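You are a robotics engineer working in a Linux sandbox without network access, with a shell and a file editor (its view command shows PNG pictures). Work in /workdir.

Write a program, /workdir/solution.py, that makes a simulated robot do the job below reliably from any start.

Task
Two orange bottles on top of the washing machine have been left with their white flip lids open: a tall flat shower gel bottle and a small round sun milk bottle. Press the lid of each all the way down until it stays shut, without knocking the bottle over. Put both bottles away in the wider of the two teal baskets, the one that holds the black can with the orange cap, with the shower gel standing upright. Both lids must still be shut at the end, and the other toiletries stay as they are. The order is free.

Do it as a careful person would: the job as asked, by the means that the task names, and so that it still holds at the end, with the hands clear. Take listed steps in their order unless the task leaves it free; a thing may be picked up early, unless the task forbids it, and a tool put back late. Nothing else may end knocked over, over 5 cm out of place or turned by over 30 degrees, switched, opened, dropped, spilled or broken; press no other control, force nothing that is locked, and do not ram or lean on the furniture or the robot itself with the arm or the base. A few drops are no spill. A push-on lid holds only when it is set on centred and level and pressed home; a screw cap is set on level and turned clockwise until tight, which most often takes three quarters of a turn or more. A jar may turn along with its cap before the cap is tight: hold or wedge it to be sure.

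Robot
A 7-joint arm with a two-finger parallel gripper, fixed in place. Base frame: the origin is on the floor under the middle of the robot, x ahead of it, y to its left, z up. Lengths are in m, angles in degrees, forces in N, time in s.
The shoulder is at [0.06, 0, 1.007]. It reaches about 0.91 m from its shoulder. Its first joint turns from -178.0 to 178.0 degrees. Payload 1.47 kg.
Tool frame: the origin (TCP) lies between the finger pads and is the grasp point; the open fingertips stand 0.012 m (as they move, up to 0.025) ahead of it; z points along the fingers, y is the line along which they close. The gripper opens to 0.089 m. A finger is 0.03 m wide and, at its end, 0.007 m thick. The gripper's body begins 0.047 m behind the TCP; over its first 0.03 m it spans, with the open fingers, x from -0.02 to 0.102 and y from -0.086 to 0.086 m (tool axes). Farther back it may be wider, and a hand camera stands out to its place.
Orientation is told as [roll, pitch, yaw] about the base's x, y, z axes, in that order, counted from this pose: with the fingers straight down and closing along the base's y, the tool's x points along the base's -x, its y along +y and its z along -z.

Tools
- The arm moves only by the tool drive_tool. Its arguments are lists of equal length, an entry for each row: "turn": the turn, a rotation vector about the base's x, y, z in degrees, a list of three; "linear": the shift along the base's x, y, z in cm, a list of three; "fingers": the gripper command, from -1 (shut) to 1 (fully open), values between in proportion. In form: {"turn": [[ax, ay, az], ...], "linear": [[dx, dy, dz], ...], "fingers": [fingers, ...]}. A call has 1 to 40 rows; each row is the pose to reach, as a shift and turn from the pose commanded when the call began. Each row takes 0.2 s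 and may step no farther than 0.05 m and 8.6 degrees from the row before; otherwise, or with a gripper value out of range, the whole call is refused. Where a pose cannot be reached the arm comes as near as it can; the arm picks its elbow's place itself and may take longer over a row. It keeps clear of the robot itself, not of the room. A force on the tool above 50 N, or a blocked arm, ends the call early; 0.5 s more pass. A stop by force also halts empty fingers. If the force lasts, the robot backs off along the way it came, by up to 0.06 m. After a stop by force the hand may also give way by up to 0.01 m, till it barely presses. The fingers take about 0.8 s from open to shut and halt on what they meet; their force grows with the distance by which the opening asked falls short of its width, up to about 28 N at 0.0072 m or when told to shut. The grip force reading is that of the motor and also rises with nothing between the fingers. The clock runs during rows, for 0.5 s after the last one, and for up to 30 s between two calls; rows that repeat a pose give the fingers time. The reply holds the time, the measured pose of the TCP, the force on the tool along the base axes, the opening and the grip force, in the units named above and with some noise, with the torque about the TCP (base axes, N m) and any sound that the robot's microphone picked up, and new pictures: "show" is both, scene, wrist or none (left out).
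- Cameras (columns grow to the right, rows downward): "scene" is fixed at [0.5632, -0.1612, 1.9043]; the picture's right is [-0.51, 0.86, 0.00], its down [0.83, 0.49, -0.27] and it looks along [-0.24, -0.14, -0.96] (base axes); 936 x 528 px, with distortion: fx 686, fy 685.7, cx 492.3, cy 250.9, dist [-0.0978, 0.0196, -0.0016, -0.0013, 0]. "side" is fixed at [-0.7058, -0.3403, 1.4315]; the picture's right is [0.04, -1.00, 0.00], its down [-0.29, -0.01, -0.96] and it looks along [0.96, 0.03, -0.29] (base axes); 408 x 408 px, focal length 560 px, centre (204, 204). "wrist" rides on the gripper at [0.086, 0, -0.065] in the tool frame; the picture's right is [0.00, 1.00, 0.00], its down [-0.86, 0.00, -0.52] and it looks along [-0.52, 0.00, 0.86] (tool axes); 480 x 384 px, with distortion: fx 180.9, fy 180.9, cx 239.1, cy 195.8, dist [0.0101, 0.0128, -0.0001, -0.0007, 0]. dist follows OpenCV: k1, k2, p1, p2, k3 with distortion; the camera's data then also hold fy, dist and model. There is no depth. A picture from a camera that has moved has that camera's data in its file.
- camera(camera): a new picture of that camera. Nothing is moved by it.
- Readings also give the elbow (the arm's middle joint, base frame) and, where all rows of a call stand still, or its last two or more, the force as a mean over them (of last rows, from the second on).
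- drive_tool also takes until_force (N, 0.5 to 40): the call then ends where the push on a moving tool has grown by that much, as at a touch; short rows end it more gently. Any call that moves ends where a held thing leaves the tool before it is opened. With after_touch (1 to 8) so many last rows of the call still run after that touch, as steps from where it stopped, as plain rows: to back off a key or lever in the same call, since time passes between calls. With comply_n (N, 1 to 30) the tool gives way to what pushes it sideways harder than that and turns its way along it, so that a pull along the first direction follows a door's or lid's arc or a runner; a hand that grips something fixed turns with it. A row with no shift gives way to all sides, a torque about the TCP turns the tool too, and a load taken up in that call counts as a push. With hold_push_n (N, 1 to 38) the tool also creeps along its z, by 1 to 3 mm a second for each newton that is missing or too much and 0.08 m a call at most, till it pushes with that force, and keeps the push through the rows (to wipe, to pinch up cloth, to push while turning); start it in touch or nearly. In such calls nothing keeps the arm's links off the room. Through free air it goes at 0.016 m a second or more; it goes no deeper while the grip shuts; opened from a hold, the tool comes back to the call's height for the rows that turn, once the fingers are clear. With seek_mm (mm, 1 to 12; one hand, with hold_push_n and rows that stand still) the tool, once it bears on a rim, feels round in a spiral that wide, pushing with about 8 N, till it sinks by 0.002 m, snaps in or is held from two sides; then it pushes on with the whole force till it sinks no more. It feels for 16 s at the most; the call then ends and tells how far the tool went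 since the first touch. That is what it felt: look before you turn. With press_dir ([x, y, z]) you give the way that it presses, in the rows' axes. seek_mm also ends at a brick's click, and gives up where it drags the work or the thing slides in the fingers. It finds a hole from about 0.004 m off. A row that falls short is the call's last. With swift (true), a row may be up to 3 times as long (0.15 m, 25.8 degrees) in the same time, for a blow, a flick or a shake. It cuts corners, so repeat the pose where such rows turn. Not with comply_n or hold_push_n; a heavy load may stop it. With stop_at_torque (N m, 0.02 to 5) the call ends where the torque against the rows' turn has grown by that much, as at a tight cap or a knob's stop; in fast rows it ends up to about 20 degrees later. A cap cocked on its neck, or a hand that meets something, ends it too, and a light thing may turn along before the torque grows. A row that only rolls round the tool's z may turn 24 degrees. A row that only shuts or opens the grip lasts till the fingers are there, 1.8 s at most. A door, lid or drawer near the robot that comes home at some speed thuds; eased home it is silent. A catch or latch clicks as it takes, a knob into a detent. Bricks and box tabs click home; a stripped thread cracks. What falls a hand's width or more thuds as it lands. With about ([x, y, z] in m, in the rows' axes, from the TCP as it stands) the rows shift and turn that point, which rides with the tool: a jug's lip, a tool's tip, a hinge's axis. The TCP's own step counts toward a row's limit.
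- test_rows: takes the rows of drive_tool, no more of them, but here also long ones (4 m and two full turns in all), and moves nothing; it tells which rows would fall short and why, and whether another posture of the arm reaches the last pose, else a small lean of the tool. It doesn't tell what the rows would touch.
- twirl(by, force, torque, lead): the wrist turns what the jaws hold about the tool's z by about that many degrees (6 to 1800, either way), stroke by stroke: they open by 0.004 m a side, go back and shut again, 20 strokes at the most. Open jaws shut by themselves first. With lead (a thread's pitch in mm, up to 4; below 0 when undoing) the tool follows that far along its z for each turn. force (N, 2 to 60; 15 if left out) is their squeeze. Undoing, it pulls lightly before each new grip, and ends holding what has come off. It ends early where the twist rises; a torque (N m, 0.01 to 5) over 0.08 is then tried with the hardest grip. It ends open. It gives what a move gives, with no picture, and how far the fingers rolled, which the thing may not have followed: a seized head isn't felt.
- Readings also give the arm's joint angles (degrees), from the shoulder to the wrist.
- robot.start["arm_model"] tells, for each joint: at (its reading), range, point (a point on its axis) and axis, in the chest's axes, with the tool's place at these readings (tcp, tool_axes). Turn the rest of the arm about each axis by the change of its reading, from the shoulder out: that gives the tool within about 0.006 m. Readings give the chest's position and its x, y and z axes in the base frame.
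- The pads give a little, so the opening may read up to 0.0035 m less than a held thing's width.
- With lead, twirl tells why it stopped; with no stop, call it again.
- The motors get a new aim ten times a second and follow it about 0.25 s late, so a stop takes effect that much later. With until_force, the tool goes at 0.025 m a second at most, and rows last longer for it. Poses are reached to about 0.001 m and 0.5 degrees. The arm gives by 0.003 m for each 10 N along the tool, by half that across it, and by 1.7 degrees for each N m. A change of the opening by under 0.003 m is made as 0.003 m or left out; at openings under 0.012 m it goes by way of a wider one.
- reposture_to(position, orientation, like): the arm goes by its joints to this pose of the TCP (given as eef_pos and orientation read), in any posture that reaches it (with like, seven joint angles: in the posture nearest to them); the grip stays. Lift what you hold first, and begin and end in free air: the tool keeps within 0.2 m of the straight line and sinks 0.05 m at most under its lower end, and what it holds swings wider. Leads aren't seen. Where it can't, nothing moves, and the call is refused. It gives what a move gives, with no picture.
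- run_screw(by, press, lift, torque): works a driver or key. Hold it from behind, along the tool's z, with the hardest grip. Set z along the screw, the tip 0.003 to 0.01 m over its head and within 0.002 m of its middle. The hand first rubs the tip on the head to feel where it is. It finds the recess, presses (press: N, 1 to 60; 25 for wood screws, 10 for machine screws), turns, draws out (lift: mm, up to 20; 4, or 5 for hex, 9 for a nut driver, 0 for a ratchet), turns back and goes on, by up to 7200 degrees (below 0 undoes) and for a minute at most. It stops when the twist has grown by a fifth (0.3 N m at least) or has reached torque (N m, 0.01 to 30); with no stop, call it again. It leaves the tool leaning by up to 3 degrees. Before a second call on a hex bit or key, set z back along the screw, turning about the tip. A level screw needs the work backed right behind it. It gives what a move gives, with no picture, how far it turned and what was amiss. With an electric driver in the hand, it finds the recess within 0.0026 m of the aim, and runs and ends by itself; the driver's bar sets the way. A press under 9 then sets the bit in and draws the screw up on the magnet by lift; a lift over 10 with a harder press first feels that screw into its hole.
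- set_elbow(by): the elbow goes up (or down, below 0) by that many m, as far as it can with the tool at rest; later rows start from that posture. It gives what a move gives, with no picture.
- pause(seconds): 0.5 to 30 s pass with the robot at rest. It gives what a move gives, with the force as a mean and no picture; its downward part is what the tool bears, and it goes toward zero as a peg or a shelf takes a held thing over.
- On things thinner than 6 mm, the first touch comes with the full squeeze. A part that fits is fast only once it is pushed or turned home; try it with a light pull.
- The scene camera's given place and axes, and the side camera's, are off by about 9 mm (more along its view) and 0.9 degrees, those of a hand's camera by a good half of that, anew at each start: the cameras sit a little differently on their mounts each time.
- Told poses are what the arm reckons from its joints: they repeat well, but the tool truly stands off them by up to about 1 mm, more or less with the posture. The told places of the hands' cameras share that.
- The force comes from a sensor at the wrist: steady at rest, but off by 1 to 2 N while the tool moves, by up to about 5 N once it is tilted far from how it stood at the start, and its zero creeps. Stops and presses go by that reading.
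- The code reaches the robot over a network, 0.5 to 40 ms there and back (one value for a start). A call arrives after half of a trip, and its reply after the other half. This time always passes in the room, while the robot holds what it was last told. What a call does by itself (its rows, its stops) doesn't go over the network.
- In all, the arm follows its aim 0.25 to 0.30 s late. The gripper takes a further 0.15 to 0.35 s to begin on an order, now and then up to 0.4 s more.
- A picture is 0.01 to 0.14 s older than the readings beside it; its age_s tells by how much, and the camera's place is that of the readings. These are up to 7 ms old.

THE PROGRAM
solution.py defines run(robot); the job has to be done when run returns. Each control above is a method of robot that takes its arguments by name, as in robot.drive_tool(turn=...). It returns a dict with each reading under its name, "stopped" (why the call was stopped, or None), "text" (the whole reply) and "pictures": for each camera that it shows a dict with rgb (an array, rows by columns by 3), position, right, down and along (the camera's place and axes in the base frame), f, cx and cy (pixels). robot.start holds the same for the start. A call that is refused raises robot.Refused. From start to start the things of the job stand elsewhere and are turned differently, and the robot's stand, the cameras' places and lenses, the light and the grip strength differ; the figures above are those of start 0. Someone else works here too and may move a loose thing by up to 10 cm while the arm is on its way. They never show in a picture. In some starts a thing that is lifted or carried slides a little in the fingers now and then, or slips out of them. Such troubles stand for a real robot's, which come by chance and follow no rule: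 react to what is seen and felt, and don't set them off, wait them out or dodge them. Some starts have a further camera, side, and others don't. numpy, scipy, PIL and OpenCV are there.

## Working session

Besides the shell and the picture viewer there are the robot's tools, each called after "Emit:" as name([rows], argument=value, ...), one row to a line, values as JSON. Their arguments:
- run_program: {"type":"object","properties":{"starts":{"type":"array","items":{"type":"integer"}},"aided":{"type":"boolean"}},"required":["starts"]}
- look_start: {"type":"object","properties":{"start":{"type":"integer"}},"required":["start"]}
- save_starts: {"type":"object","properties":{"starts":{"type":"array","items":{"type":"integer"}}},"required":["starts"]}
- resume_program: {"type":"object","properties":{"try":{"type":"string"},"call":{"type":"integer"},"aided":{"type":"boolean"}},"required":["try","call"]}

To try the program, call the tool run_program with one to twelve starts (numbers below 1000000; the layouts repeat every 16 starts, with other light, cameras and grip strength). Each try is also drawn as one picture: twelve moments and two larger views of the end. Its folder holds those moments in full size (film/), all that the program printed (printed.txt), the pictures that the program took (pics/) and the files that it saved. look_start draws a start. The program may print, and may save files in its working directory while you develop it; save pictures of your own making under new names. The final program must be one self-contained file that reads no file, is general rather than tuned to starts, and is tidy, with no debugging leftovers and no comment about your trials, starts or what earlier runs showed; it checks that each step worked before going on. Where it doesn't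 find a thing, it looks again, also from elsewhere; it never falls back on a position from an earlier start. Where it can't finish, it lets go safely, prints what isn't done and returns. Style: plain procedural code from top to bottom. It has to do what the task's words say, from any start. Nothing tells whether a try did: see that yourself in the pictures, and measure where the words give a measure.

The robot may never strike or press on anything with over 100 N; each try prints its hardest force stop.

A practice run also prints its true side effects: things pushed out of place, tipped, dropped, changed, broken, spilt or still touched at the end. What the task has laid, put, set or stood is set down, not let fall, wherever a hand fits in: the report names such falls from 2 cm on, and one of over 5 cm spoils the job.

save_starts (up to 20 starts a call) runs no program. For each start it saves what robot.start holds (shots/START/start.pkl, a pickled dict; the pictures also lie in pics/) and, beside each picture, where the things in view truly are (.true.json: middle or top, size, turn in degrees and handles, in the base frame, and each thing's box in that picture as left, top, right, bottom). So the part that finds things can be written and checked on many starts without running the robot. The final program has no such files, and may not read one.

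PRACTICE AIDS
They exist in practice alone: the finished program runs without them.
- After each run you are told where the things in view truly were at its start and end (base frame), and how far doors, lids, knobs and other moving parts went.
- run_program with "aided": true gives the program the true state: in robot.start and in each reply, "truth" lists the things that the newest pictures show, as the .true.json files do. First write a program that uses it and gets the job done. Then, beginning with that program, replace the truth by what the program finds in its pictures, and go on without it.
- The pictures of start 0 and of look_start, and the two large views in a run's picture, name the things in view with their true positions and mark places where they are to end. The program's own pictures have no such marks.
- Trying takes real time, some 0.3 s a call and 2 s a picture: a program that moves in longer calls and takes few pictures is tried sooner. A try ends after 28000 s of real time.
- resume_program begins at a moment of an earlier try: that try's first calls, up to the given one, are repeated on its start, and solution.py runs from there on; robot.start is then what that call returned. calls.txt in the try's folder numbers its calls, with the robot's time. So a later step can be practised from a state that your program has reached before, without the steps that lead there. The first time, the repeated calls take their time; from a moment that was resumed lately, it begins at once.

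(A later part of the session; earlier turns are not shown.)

View /tmp/m0.png

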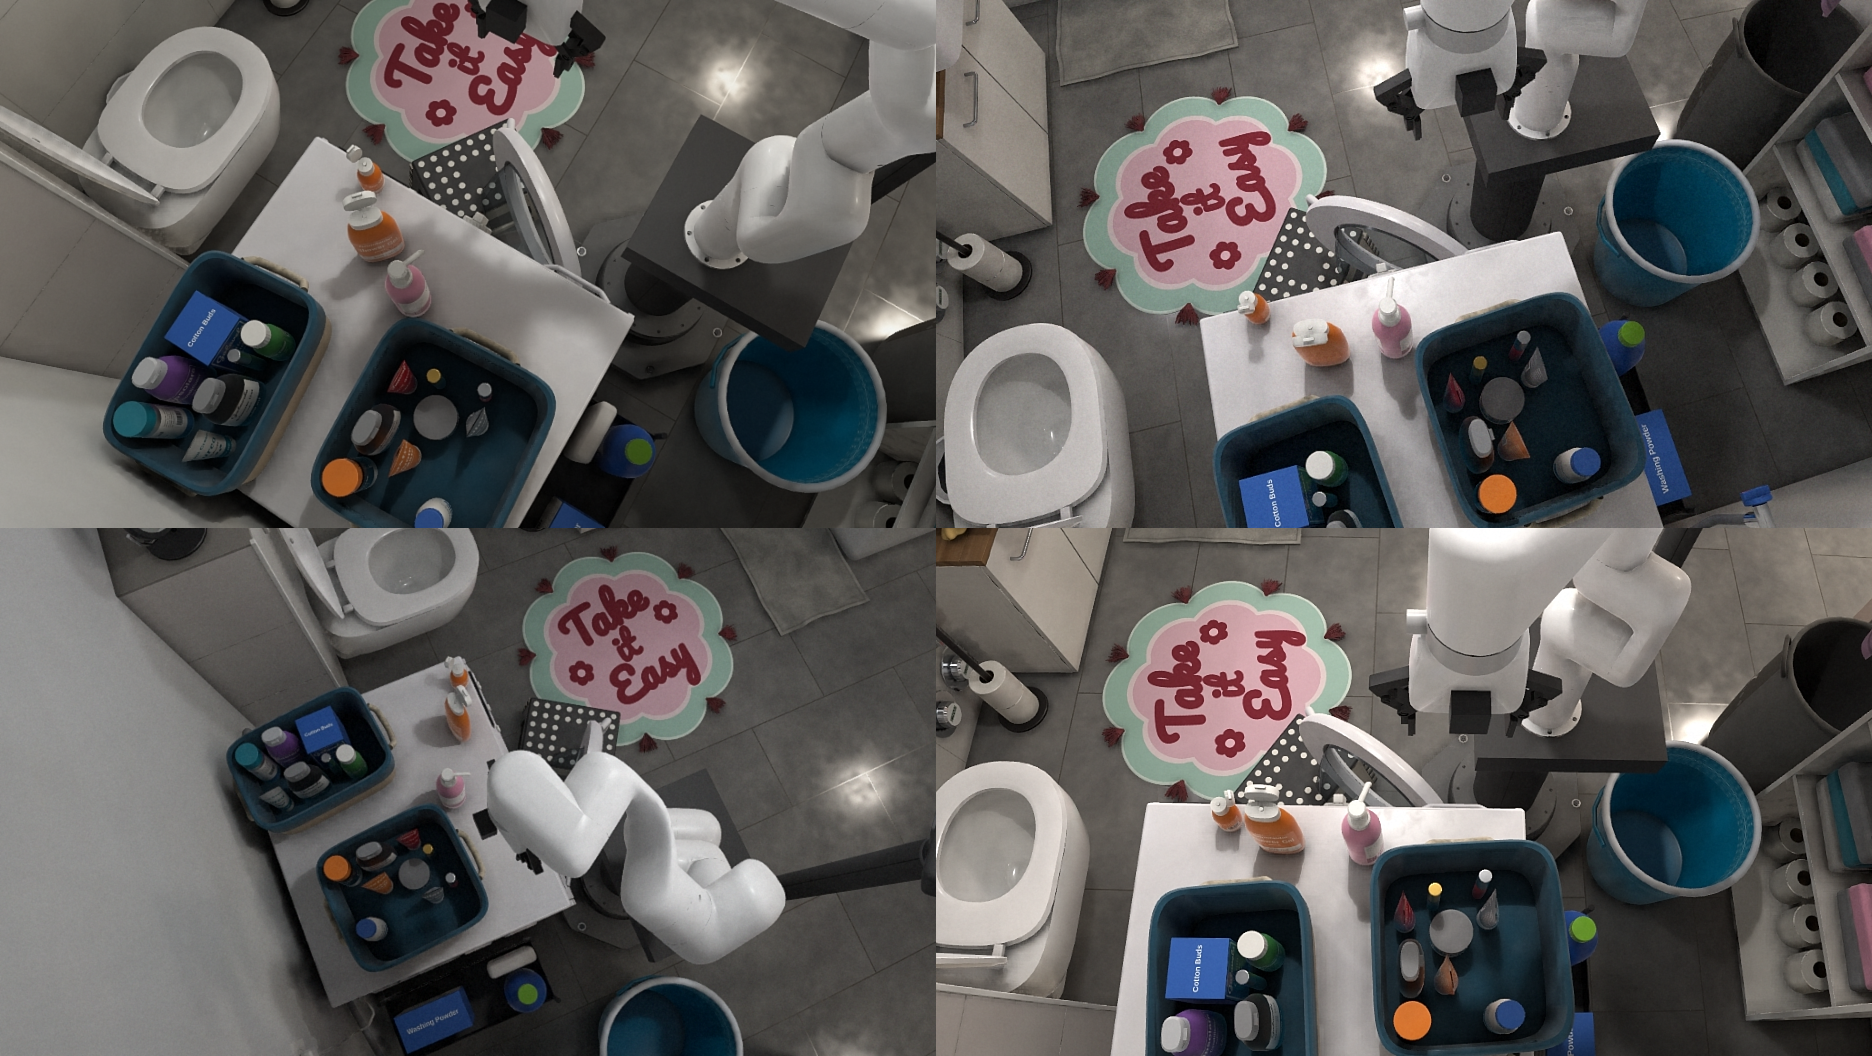

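View /tmp/m1.png

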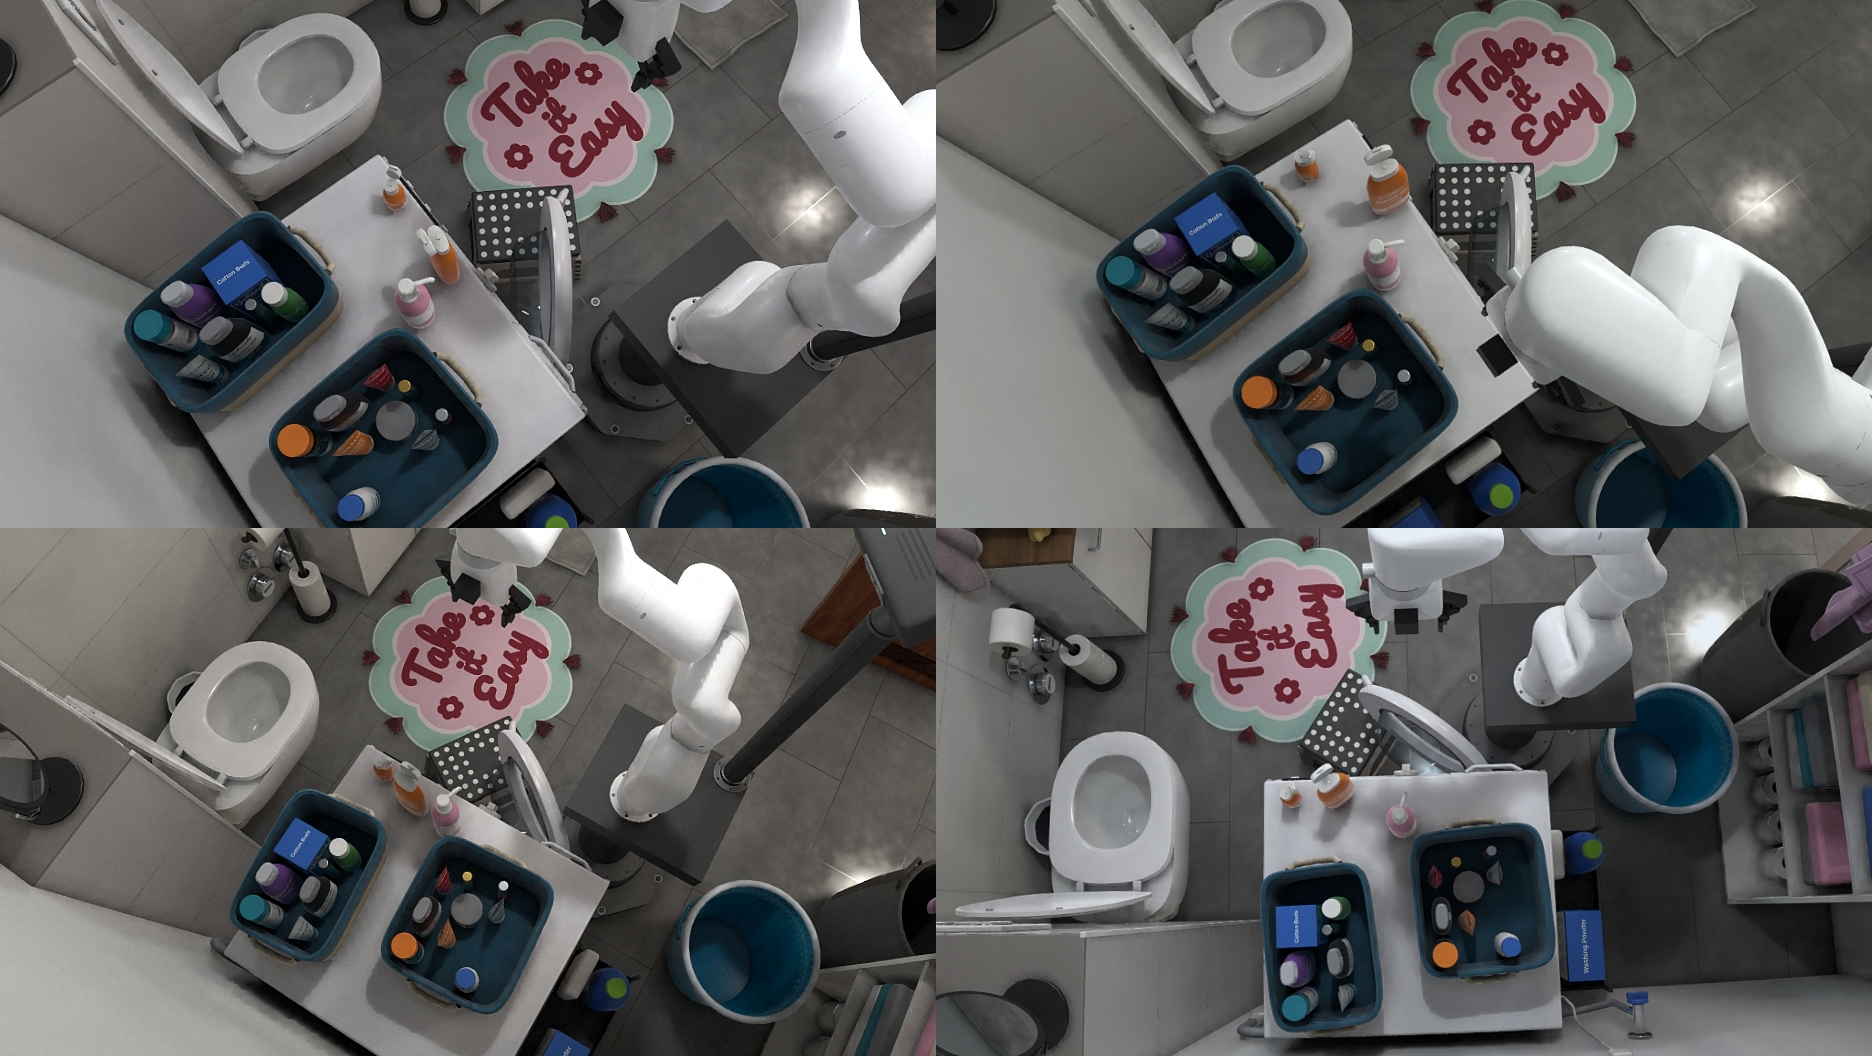

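View /tmp/m2.png

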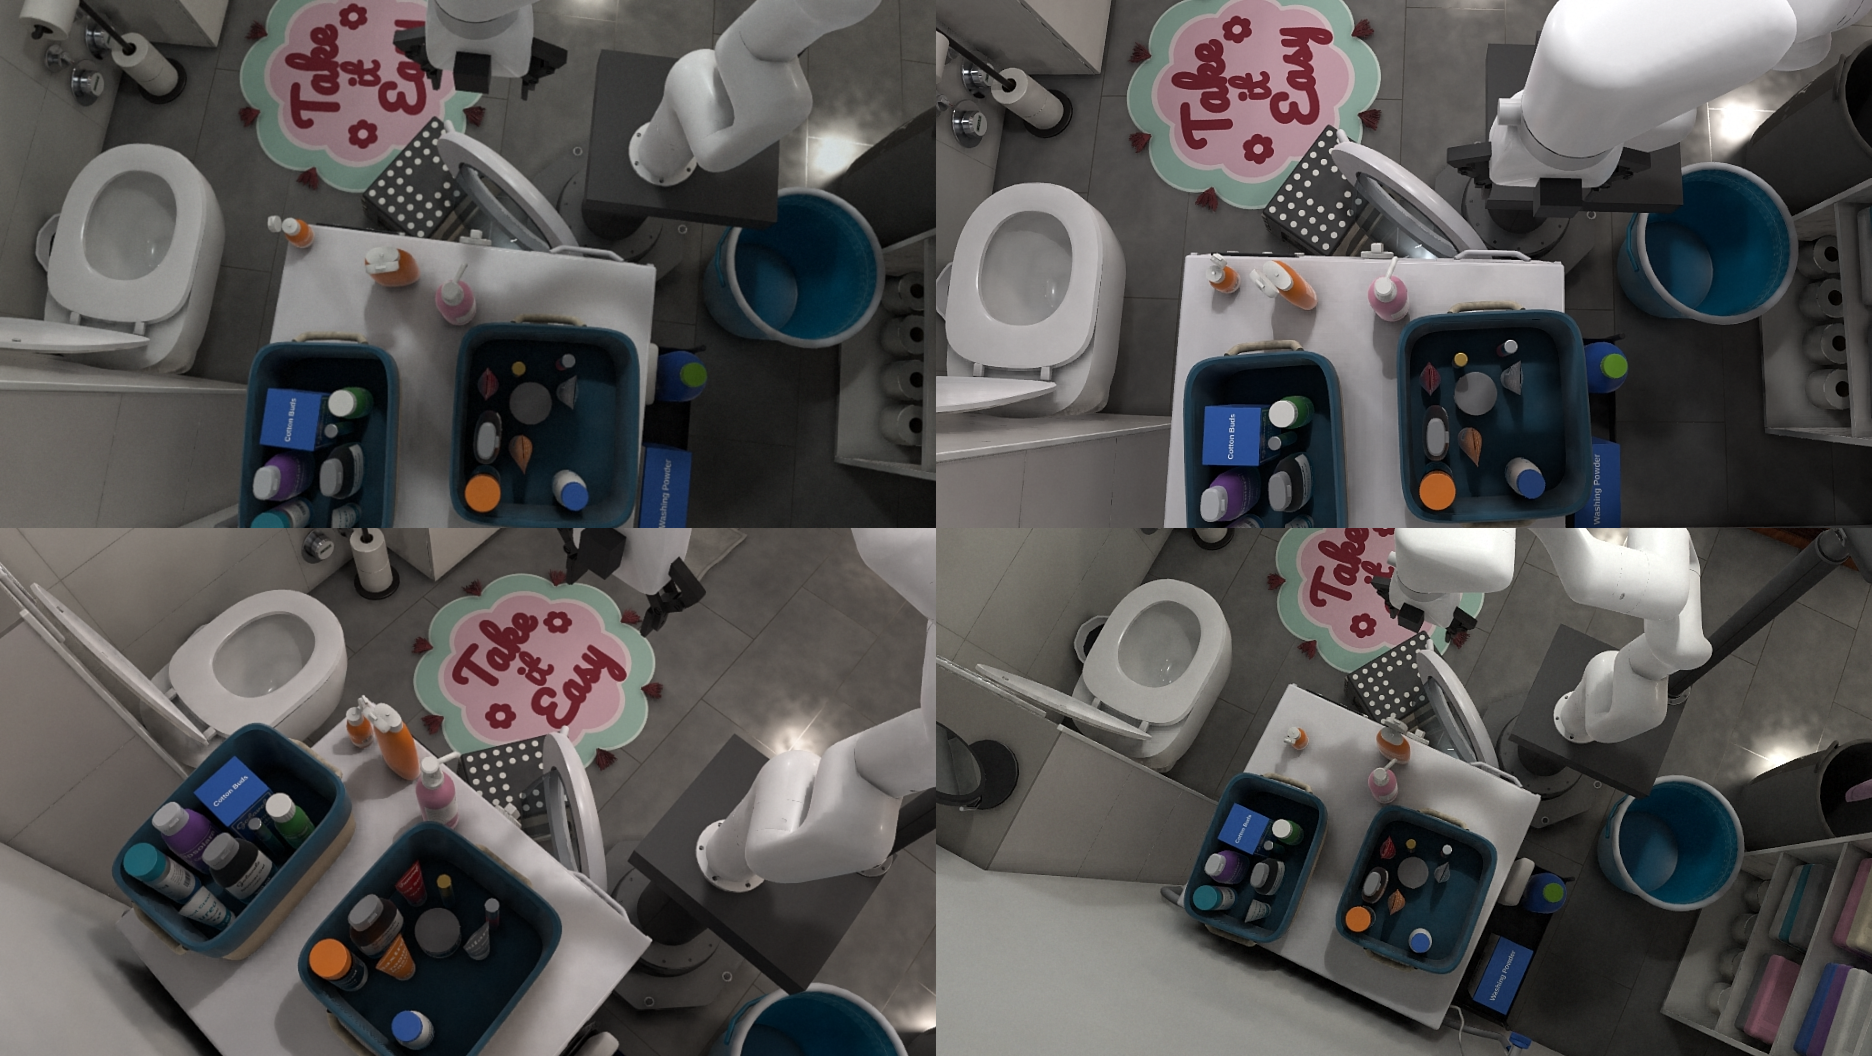

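View /tmp/m3.png

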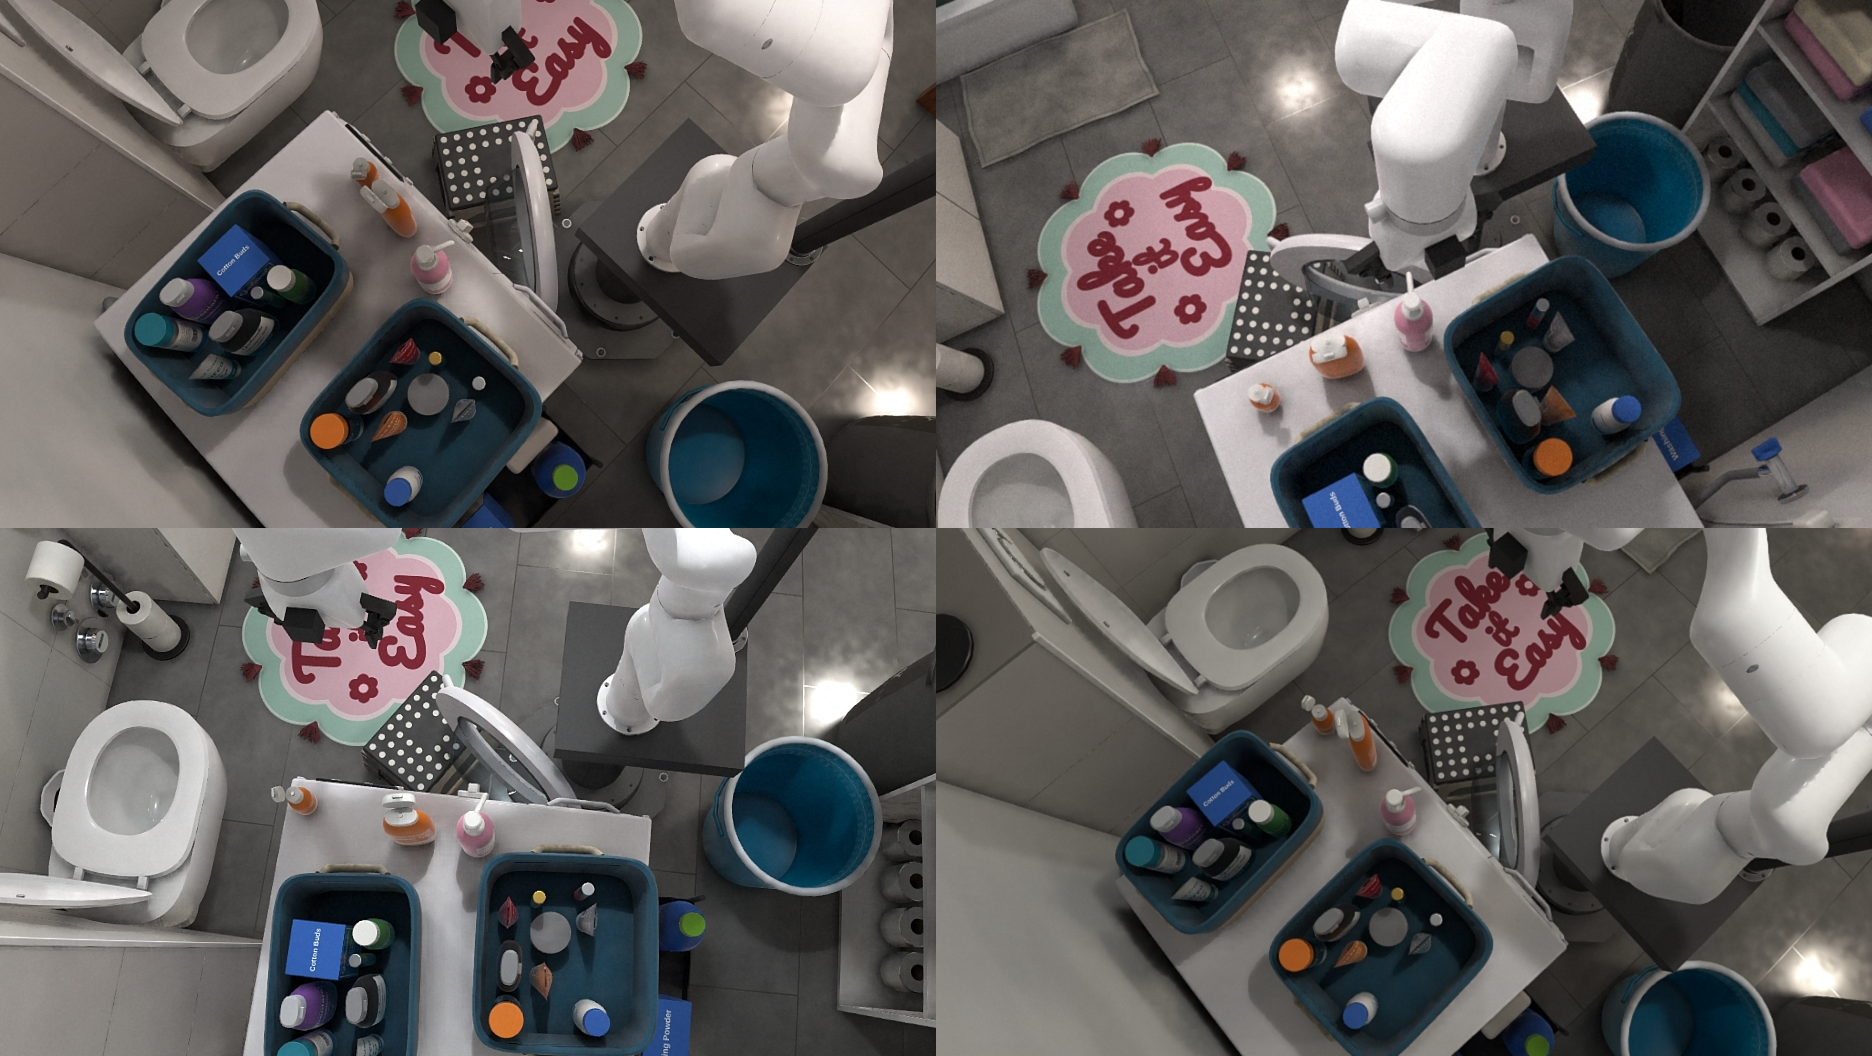

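```bash
cd /workdir; python3 -c "
import cv2,numpy as np,json
ims=[]
for s in range(16):
    im=cv2.imread(f'shots/{s}/pics/000_side.png')
    T=json.load(open(f'shots/{s}/pics/000_side.true.json'))['things']
    b=[t['box'] for t in T if ('peach' in t['name'] or 'travel' in t['name']) and 'box' in t]
    if not b: ims.append(np.zeros((440,440,3),np.uint8)); continue
    b=np.array(b); c=((b[:,:2].min(0)+b[:,2:].max(0))/2)
    p=cv2.getRectSubPix(im,(147,147),tuple(map(float,c)))
    ims.append(cv2.resize(p,(440,440),interpolation=cv2.INTER_CUBIC))
cv2.imwrite('/tmp/side.png',np.vstack([np.hstack(ims[4*k:4*k+4]) for k in range(4)]))
"
```

```text
(no output)
```

View /tmp/side.png

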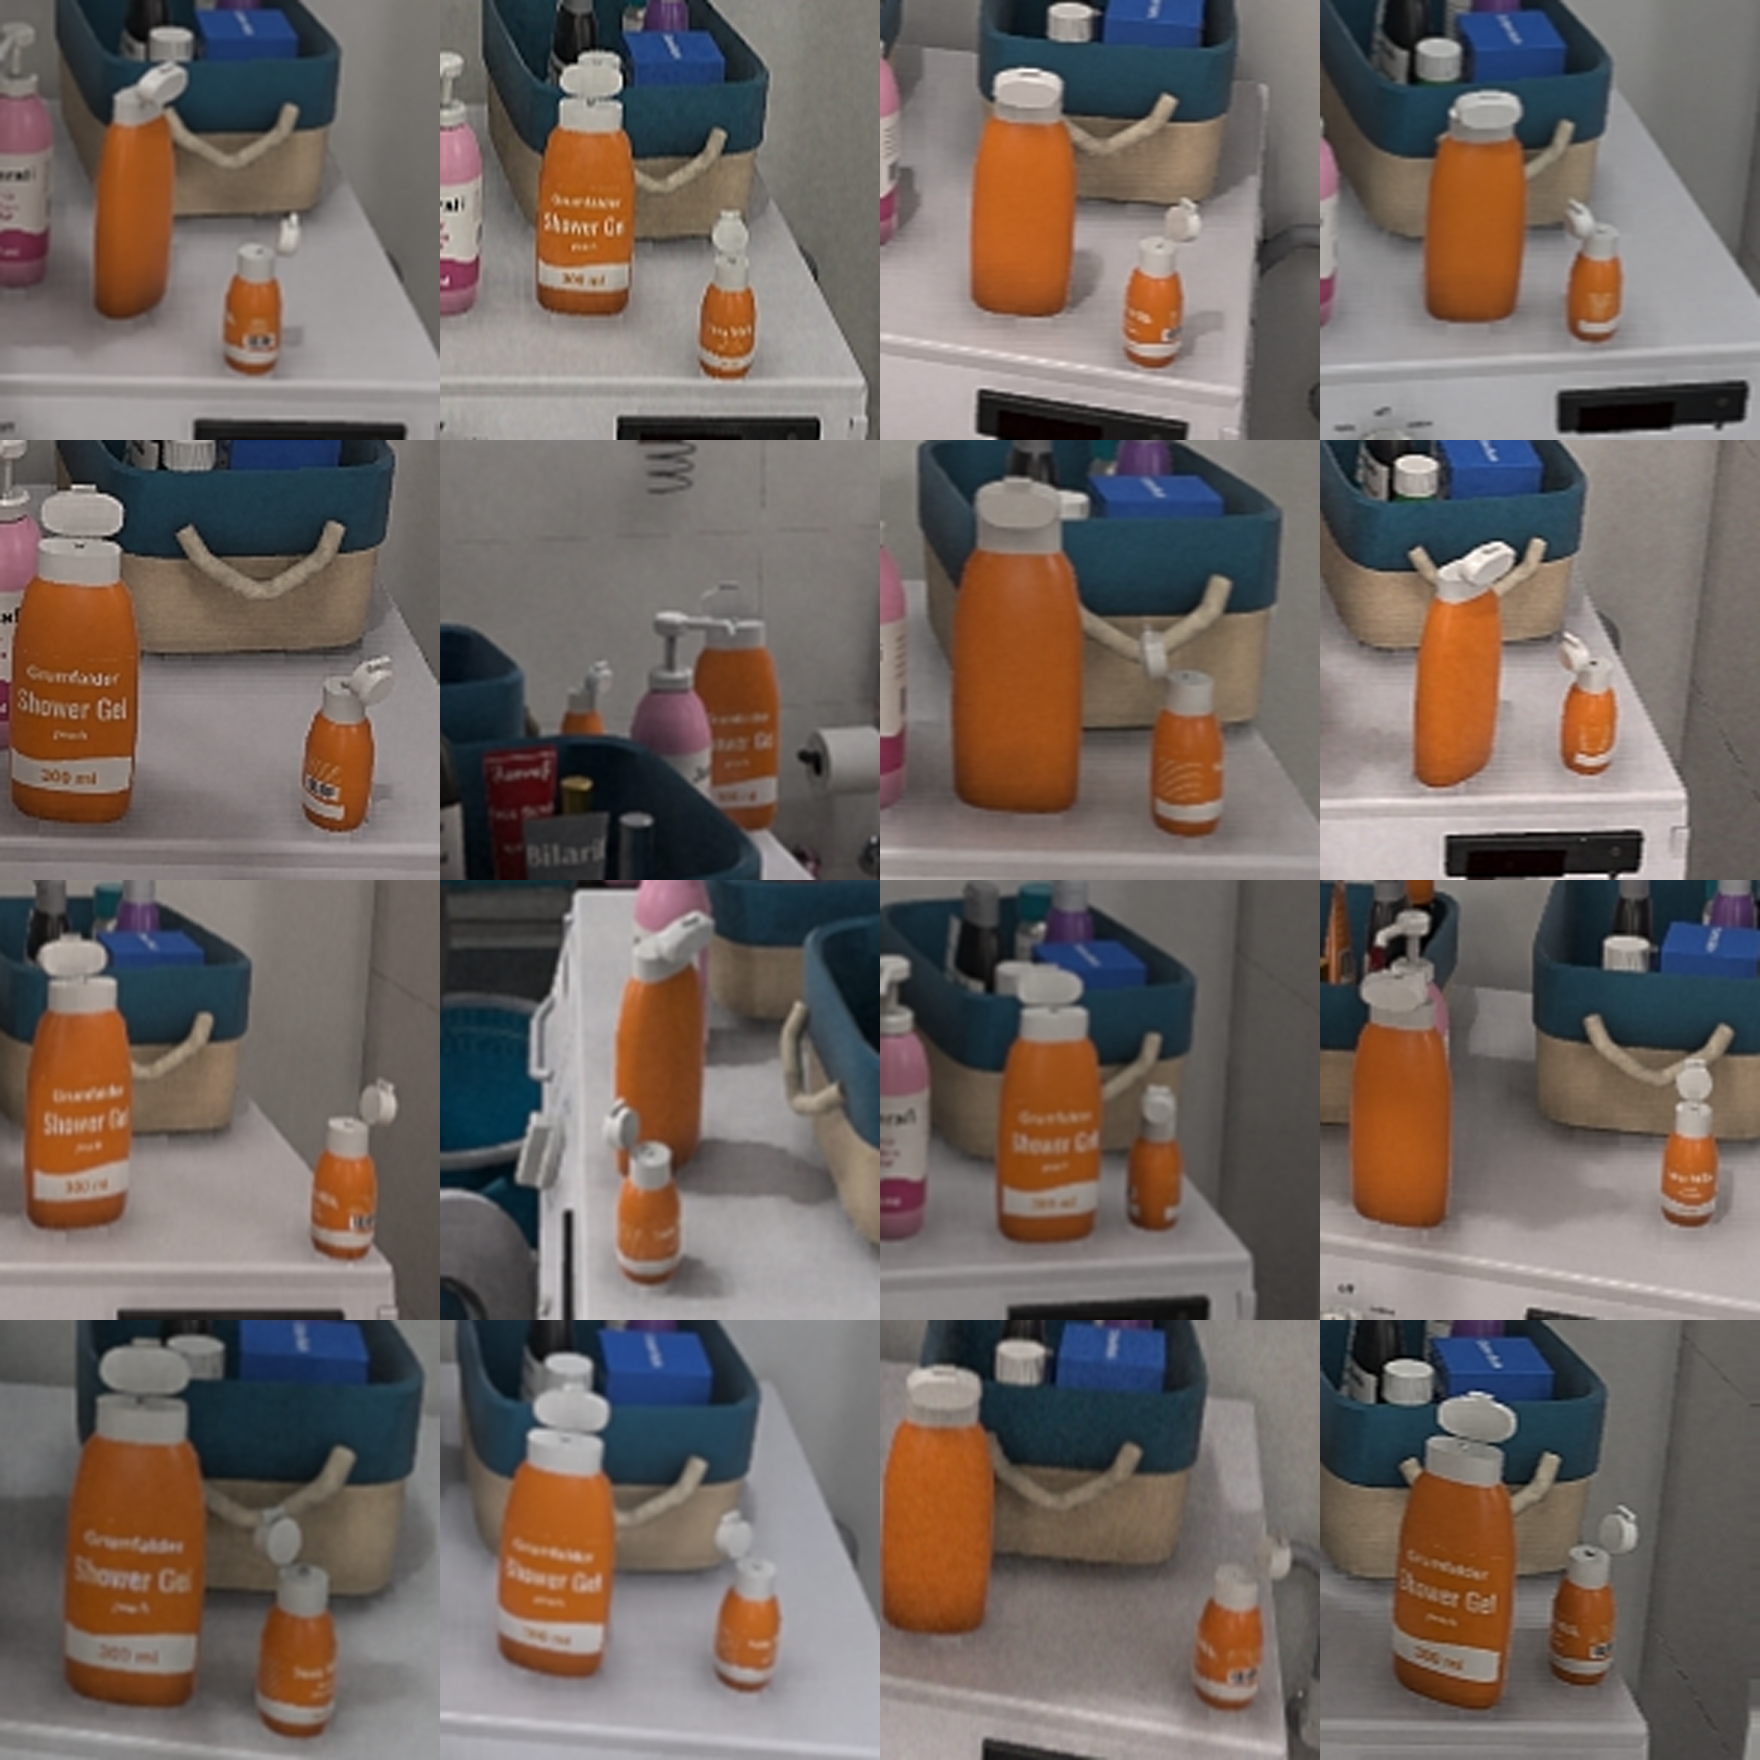

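```bash
mkdir -p /workdir/dev && cd /workdir/dev && cat > explib.py <<'E'
import numpy as np, cv2, pickle, json
from scipy.spatial.transform import Rotation as Rot
DOWN=np.diag([-1.,1.,-1.])
S={}
LOG=[]
def rmat(yaw,tilt=0.):
    # tilt: about the tool's own y
    return Rot.from_euler('z',yaw,degrees=True).as_matrix()@DOWN@Rot.from_euler('y',tilt,degrees=True).as_matrix()
def sync(r):
    S['p']=np.array(r['eef_pos']); S['R']=Rot.from_euler('xyz',r['orientation'],degrees=True).as_matrix()@DOWN
def init(robot):
    S['robot']=robot; sync(robot.start); S['yaw']=robot.start['orientation'][2]; S['tilt']=0.; S['f']=1.; S['r']=robot.start
    if S['yaw']<-60: S['yaw']+=360
def path(poses,**kw):
    r=None
    for k in range(0,len(poses),40):
        ch=poses[k:k+40]
        r=S['robot'].drive_tool(turn=[Rot.from_matrix(R@S['R'].T).as_rotvec(degrees=True).tolist() for p,R,f in ch],linear=[((p-S['p'])*100).tolist() for p,R,f in ch],fingers=[float(f) for p,R,f in ch],**kw)
        S['p'],S['R'],S['f']=ch[-1]
        S['r']=r
        if r['stopped']:
            print('STOP',r['stopped']); sync(r); break
    return r
def go(p=None,yaw=None,tilt=None,f=None,step=0.04,hold=0,**kw):
    p=S['p'] if p is None else np.array(p,float); yaw=S['yaw'] if yaw is None else yaw; tilt=S['tilt'] if tilt is None else tilt; f=S['f'] if f is None else f
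    n=int(max(1,np.ceil(np.linalg.norm(p-S['p'])/step),np.ceil((abs(yaw-S['yaw'])+abs(tilt-S['tilt']))/8)))
    poses=[(S['p']+(p-S['p'])*t,rmat(S['yaw']+(yaw-S['yaw'])*t,S['tilt']+(tilt-S['tilt'])*t),f) for t in np.arange(1,n+1)/n]
    poses+=[poses[-1]]*hold
    S['yaw'],S['tilt']=yaw,tilt
    return path(poses,**kw)
def snap(cam='wrist',tag=''):
    r=S['robot'].camera(camera=cam)
    LOG.append(dict(tag=tag,cam=cam,pic=r['pictures'][cam],rest={k:v for k,v in r.items() if k!='pictures'},cmd=(S['p'].copy(),S['R'].copy(),S['f'])))
    return r
def dump():
    pickle.dump(LOG,open('log.pkl','wb'))
def thing(r,name):
    c=[t for t in (r['truth']['things'] if isinstance(r['truth'],dict) else r['truth']) if t['name']==name]
    if name=='shower gel bottle': c=[t for t in c if t['foot_top_z'][0]<0.853] or c
    return c[0] if c else None
def brief(r):
    return {k:r.get(k) for k in('t','eef_pos','orientation','ft_force','gripper_width','gripper_force','stopped')}
E
cat > e1.py <<'E'
def run(robot):
    init(robot)
    st=robot.start
    print(st['truth'])
    g=np.array(thing(st,'shower gel bottle')['centre']); s=np.array(thing(st,'travel bottle')['centre']); b=np.array(thing(st,'big teal basket')['top'])
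    r=snap(tag='start'); print(r['text']); print(r.keys())
    for f in (0.5,0,-0.5,-1):
        r=go(f=f,hold=5); print(brief(r)); snap(tag='f%g'%f); snap('side',tag='f%g'%f)
    go(f=1,hold=4)
    for yaw in (0,60,120,180,240,290):
        r=go([g[0],g[1],1.10],yaw,hold=2); print(r['text']); snap(tag='gel')
    snap('scene'); snap('side')
    for yaw in (290,240,180,120,60,0):
        r=go([s[0],s[1],1.08],yaw,hold=2); print(brief(r),r['joint angles']); snap(tag='small')
    go([s[0],s[1],1.15],0)
    for yaw,d in ((0,(0,0)),(0,(0.08,0)),(0,(0.16,0.0)),(0,(0.1,0.07)),(90,(0,0.08)),(90,(0,0.15)),(180,(-0.08,0.0)),(180,(-0.08,0.06)),(270,(0,-0.05))):
        r=go([b[0]+d[0],b[1]+d[1],1.13],yaw,hold=2); print(brief(r),r['joint angles']); snap(tag='basket')
    snap('scene'); snap('side')
    dump()
E
cat explib.py e1.py > ../solution.py
```

```text
(no output)
```

Emit:
run_program(starts=[0], aided=true)

```text
start 0: the program ran to its end; ended at 61 s after 61 calls; force stops 0; side effects: none; picture: runs/002_start0/film.png
truly, at the start (base frame, m): peach shower gel flip lid middle [0.388, -0.472, 1.024], turned to 100.0 degrees (shut 0.0, open 150.0); travel sun milk flip lid middle [0.315, -0.55, 0.944], turned to 100.0 degrees (shut 0.0, open 150.0); shower gel bottle middle [0.401, -0.457, 0.931], turned 139.0 degrees; big teal basket top [0.601, -0.225, 0.856], turned -176.0 degrees; travel bottle middle [0.318, -0.53, 0.891], turned 171.0 degrees; rose body lotion pump middle [0.438, -0.37, 1.037], slid to -0.0 (shut 0.0, open 0.012); lotion bottle middle [0.444, -0.372, 0.929], turned -110.0 degrees; programme dial middle [0.269, -0.365, 0.78], turned to 0.0 degrees (shut 0.0, open 315.0); mascara cap middle [0.53, -0.271, 0.949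], turned -175.0 degrees; mascara cap middle [0.511, -0.204, 0.949], turned -177.0 degrees
truly, at the end (base frame, m): peach shower gel flip lid middle [0.388, -0.472, 1.024], turned to 100.0 degrees (shut 0.0, open 150.0); travel sun milk flip lid middle [0.315, -0.55, 0.944], turned to 100.0 degrees (shut 0.0, open 150.0); shower gel bottle middle [0.401, -0.457, 0.931], turned 139.0 degrees; big teal basket top [0.601, -0.225, 0.856], turned -176.0 degrees; travel bottle middle [0.318, -0.53, 0.891], turned 171.0 degrees; rose body lotion pump middle [0.438, -0.37, 1.037], slid to -0.0 (shut 0.0, open 0.012); mascara cap middle [0.53, -0.271, 0.949], turned -175.0 degrees; cedar shower gel flip lid middle [0.629, -0.301, 1.025], turned to -0.0 degrees (shut 0.0, open 150.0); mascara cap middle [0.511, -0.204, 0.949], turned -177.0 degrees; lotion bottle middle [0.444, -0.372, 0.929], turned -110.0 degrees; face scrub tube middle [0.556, -0.312, 0.918], turned -176.0 degrees; mascara tube middle [0.53, -0.271, 0.896], turned -175.0 degrees; mascara tube middle [0.511, -0.204, 0.896], turned -177.0 degrees; clay mask tube middle [0.553, -0.192, 0.918], turned 180.0 degrees; hair wax jar lid middle [0.575, -0.246, 0.899], turned 117.0 degrees; shower gel bottle middle [0.629, -0.302, 0.937], turned -179.0 degrees
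truly, parts that move: peach shower gel flip lid turns from 0 (shut) to 150 (open) degrees: 100 at the start, 100 to 100 on the way, 100 at the end; travel sun milk flip lid turns from 0 (shut) to 150 (open) degrees: 100 at the start, 100 to 100 on the way, 100 at the end; rose body lotion pump slides from 0 (shut) to 12 (open) mm: -0 at the start, -0 to -0 on the way, -0 at the end; programme dial turns from 0 (shut) to 315 (open) degrees: 0 at the start, 0 to 0 on the way, 0 at the end; cedar shower gel flip lid turns from 0 (shut) to 150 (open) degrees: -0 at the start, -0 to -0 on the way, -0 at the end; cedar shower gel flip lid turns from 0 (shut) to 150 (open) degrees: -0 at the start, -0 to -0 on the way, -0 at the end; extra rinse button slides from 0 (shut) to 3 (open) mm: -0 at the start, -0 to -0 on the way, -0 at the end; washer power button slides from 0 (shut) to 3 (open) mm: -0 at the start, -0 to -0 on the way, -0 at the end
None} [-77.2, 25.9, 19.6, 65.2, -8.2, 90.2, 0.3]
{'t': 38.4, 'eef_pos': [0.3182, -0.5302, 1.0798], 'orientation': [-0.1, 0.0, 60.0], 'ft_force': [-0.4, 0.0, 0.1], 'gripper_width': 0.0888, 'gripper_force': 0.2, 'stopped': None} [-72.3, 25.2, 12.2, 65.4, -5.1, 89.8, 58.8]
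{'t': 40.9, 'eef_pos': [0.318, -0.5303, 1.0795], 'orientation': [0.0, -0.1, 0.0], 'ft_force': [-0.1, 0.0, 0.2], 'gripper_width': 0.0888, 'gripper_force': 0.1, 'stopped': None} [-67.8, 24.9, 5.5, 65.6, -2.2, 89.6, 117.2]
{'t': 45.1, 'eef_pos': [0.6012, -0.2246, 1.1295], 'orientation': [-0.1, -0.1, 0.0], 'ft_force': [-0.1, 0.0, 0.0], 'gripper_width': 0.0888, 'gripper_force': 0.1, 'stopped': None} [-31.4, 29.1, 15.8, 51.3, -7.7, 100.3, 161.0]
{'t': 46.0, 'eef_pos': [0.6271, -0.2242, 1.1297], 'orientation': [-0.1, -0.1, 0.0], 'ft_force': [-0.3, 0.1, 0.1], 'gripper_width': 0.0888, 'gripper_force': 0.0, 'stopped': None} [-24.5, 46.1, 13.3, 21.5, -10.4, 112.7, 160.8]
{'t': 46.8, 'eef_pos': [0.6272, -0.2242, 1.129], 'orientation': [0.0, 0.0, 0.0], 'ft_force': [-0.1, 0.0, 0.2], 'gripper_width': 0.0888, 'gripper_force': 0.1, 'stopped': None} [-24.5, 46.3, 13.4, 21.3, -10.5, 112.8, 160.7]
{'t': 48.5, 'eef_pos': [0.5672, -0.1544, 1.1286], 'orientation': [-0.1, -0.1, 0.0], 'ft_force': [-0.1, 0.4, -0.1], 'gripper_width': 0.0888, 'gripper_force': 0.1, 'stopped': None} [-29.8, 13.0, 15.7, 74.7, -3.5, 92.7, 165.4]
{'t': 51.9, 'eef_pos': [0.4676, -0.1443, 1.1286], 'orientation': [-0.2, 0.1, 89.9], 'ft_force': [0.1, 0.0, 0.1], 'gripper_width': 0.0888, 'gripper_force': 0.0, 'stopped': None} [-33.1, -8.2, 12.3, 99.1, 1.7, 88.6, 69.1]
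{'t': 53.2, 'eef_pos': [0.4668, -0.074, 1.1284], 'orientation': [-0.2, 0.1, 89.9], 'ft_force': [0.1, 0.1, 0.1], 'gripper_width': 0.0888, 'gripper_force': 0.0, 'stopped': None} [-29.4, -12.2, 16.4, 102.8, 3.4, 88.6, 76.7]
{'t': 56.6, 'eef_pos': [0.3871, -0.2238, 1.129], 'orientation': [-0.3, 0.0, -179.9], 'ft_force': [-0.1, 0.0, 0.1], 'gripper_width': 0.0888, 'gripper_force': 0.0, 'stopped': None} [-26.3, -14.6, -6.9, 105.4, -1.5, 89.3, -33.0]
{'t': 57.9, 'eef_pos': [0.387, -0.1636, 1.1284], 'orientation': [-0.1, 0.0, -180.0], 'ft_force': [-0.1, 0.0, 0.2], 'gripper_width': 0.0888, 'gripper_force': 0.1, 'stopped': None} [-26.6, -20.5, 0.0, 110.8, 0.1, 89.7, -26.7]
{'t': 61.3, 'eef_pos': [0.4673, -0.2744, 1.129], 'orientation': [-0.1, 0.1, -90.0], 'ft_force': [0.0, 0.0, -0.2], 'gripper_width': 0.0888, 'gripper_force': 0.1, 'stopped': None} [-23.3, 4.3, -11.4, 85.3, 0.9, 90.6, -124.7]
```

```bash
cd /workdir; ls runs/002_start0 runs/002_start0/pics | head -30; head -c 5000 runs/002_start0/printed.txt | tail -c 3500; cat > dev/mont.py <<'E'
import cv2,numpy as np,pickle,sys
def mont(ims,cols,path,scale=1):
    ims=[cv2.resize(i,None,fx=scale,fy=scale,interpolation=cv2.INTER_CUBIC) if scale!=1 else i for i in ims]
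    h=max(i.shape[0] for i in ims); w=max(i.shape[1] for i in ims)
    rows=-(-len(ims)//cols); out=np.zeros((rows*h,cols*w,3),np.uint8)
    for k,i in enumerate(ims): out[k//cols*h:k//cols*h+i.shape[0],k%cols*w:k%cols*w+i.shape[1]]=i
    cv2.imwrite(path,out[...,::-1])
E
cd dev; python3 -c "
from mont import *
L=pickle.load(open('../runs/002_start0/log.pkl','rb'))
mont([l['pic']['rgb'] for l in L if l['tag'] in('gel','small') and l['cam']=='wrist'],4,'/tmp/a.png')
mont([l['pic']['rgb'] for l in L if l['tag'] in('basket',) and l['cam']=='wrist']+[l['pic']['rgb'] for l in L if l['tag'] in('f0','f-1') and l['cam']=='wrist']+[L[-1]['pic']['rgb']],4,'/tmp/b.png')
"
```

```text
runs/002_start0:
calls.txt
film
film.png
log.pkl
pics
printed.txt
solution.py

runs/002_start0/pics:
000_scene.json
000_scene.png
000_side.json
000_side.png
000_wrist.json
000_wrist.png
001_wrist.json
001_wrist.png
003_wrist.json
003_wrist.png
004_side.json
004_side.png
006_wrist.json
006_wrist.png
007_side.json
007_side.png
010_wrist.json
010_wrist.png
011_side.json
011_side.png
-175.0, 'tilt': 0, 'foot_top_z': [0.926, 0.971]}, {'name': 'mascara cap', 'centre': [0.511, -0.204, 0.949], 'size': [0.018, 0.018, 0.044], 'yaw': -177.0, 'tilt': 0, 'foot_top_z': [0.926, 0.971]}]
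taken
dict_keys(['stopped', 'text', 'taken', 'truth', 'pictures'])
{'t': 2.2, 'eef_pos': [0.1797, -0.3479, 1.2176], 'orientation': [0.0, 0.0, 0.0], 'ft_force': [0.0, 0.1, -0.2], 'gripper_width': 0.0669, 'gripper_force': 0.0, 'stopped': None}
{'t': 4.6, 'eef_pos': [0.1797, -0.3479, 1.2176], 'orientation': [0.0, 0.0, 0.0], 'ft_force': [0.0, 0.0, 0.0], 'gripper_width': 0.044, 'gripper_force': 0.1, 'stopped': None}
{'t': 6.9, 'eef_pos': [0.1797, -0.3479, 1.2176], 'orientation': [0.0, 0.0, 0.0], 'ft_force': [0.0, 0.2, 0.1], 'gripper_width': 0.0221, 'gripper_force': 0.1, 'stopped': None}
{'t': 9.3, 'eef_pos': [0.1797, -0.3479, 1.2176], 'orientation': [0.0, 0.0, 0.0], 'ft_force': [-0.1, 0.2, 0.0], 'gripper_width': 0.0, 'gripper_force': 22.3, 'stopped': None}
t: 14.2
eef_pos: [0.4011, -0.457, 1.1003]
orientation: [0.0, 0.0, 0.0]
ft_force: [0.0, 0.0, 0.2]
mean force: [0.6, -0.39, 0.14]
ft_torque: [0.0, 0.0, 0.01]
gripper_width: 0.0888
gripper_force: 0.1
joint angles: [-59.0, 21.0, 7.9, 67.8, -2.9, 91.3, 128.4]
elbow: [0.1451, -0.128, 1.262]
joints allow a turn about the tool's z of: [50.0, -320.0]
chest position: [0.0, -0.0001, 1.007]
chest axes: [[1.0, 0.0, 0.0], [0.0, 1.0, 0.0], [0.0, 0.0, 1.0]]
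t: 16.8
eef_pos: [0.4011, -0.4571, 1.0997]
orientation: [0.0, 0.1, 60.1]
ft_force: [0.0, -0.1, 0.1]
mean force: [0.01, 0.09, 0.1]
ft_torque: [0.01, 0.0, 0.0]
gripper_width: 0.0888
gripper_force: 0.1
joint angles: [-65.7, 21.6, 17.4, 68.0, -6.3, 91.4, 70.3]
elbow: [0.1378, -0.1338, 1.2611]
joints allow a turn about the tool's z of: [110.0, -260.0]
chest position: [0.0, -0.0001, 1.007]
chest axes: [[1.0, 0.0, 0.0], [0.0, 1.0, 0.0], [0.0, 0.0, 1.0]]
t: 19.3
eef_pos: [0.4013, -0.457, 1.1001]
orientation: [0.0, 0.1, 120.0]
ft_force: [0.0, 0.0, 0.2]
mean force: [-0.1, -0.03, 0.24]
ft_torque: [0.0, 0.0, 0.0]
gripper_width: 0.0888
gripper_force: 0.0
joint angles: [-69.6, 22.0, 22.9, 68.0, -8.4, 91.4, 11.6]
elbow: [0.1329, -0.138, 1.2609]
joints allow a turn about the tool's z of: [170.0, -200.0]
chest position: [0.0, -0.0001, 1.007]
chest axes: [[1.0, 0.0, 0.0], [0.0, 1.0, 0.0], [0.0, 0.0, 1.0]]
t: 21.9
eef_pos: [0.401, -0.4572, 1.1002]
orientation: [0.1, 0.2, 180.0]
ft_force: [0.2, -0.1, 0.3]
mean force: [0.03, 0.02, 0.12]
ft_torque: [0.01, 0.03, 0.0]
gripper_width: 0.0888
gripper_force: 0.0
joint angles: [-76.3, 23.3, 32.7, 68.0, -12.3, 91.8, -46.2]
elbow: [0.125, -0.145, 1.2592]
joints allow a turn about the tool's z of: [230.0, -140.0]
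chest position: [0.0, -0.0001, 1.007]
chest axes: [[1.0, 0.0, 0.0], [0.0, 1.0, 0.0], [0.0, 0.0, 1.0]]
t: 24.4
eef_pos: [0.4013, -0.457, 1.1003]
orientation: [0.2, 0.2, -120.1]
ft_force: [-0.1, 0.1, 0.1]
mean force: [-0.06, 0.08, 0.09]
ft_torque: [-0.01, -0.01, 0.0]
gripper_width: 0.0888
gripper_force: 0.0
joint angles: [-82.5, 25.5, 42.7, 67.5, -16.8, 92.9, -103.6]
elbow: [0.1161, -0.1551, 1.2549]
joints allow a turn about the tool's z of: [290.0, -80.0]
chest position: [0.0, -0.0001, 1.007]
chest axes: [[1.0, 0.0, 0.0], [0.0, 1.0, 0.0], [0.0, 0.0, 1.0]]
t: 26.8
eef_pos: [0.4013, -0.4572, 1.0999]
orientation: [-0.1, 0.0, -70.1]
ft_force: [0.0, 0.1, 0.2]
mean force: [-0.15, 0.08, 0.25]
ft_torque: [-0.02, -0.01, 0.0]
gripper_width: 0.0888
gripper_force: 0.0
joint angles: [-85.9, 27.3, 48.9, 67.2, -20.4, 93.8, -151.6]
elbow: [0.1109, -
```

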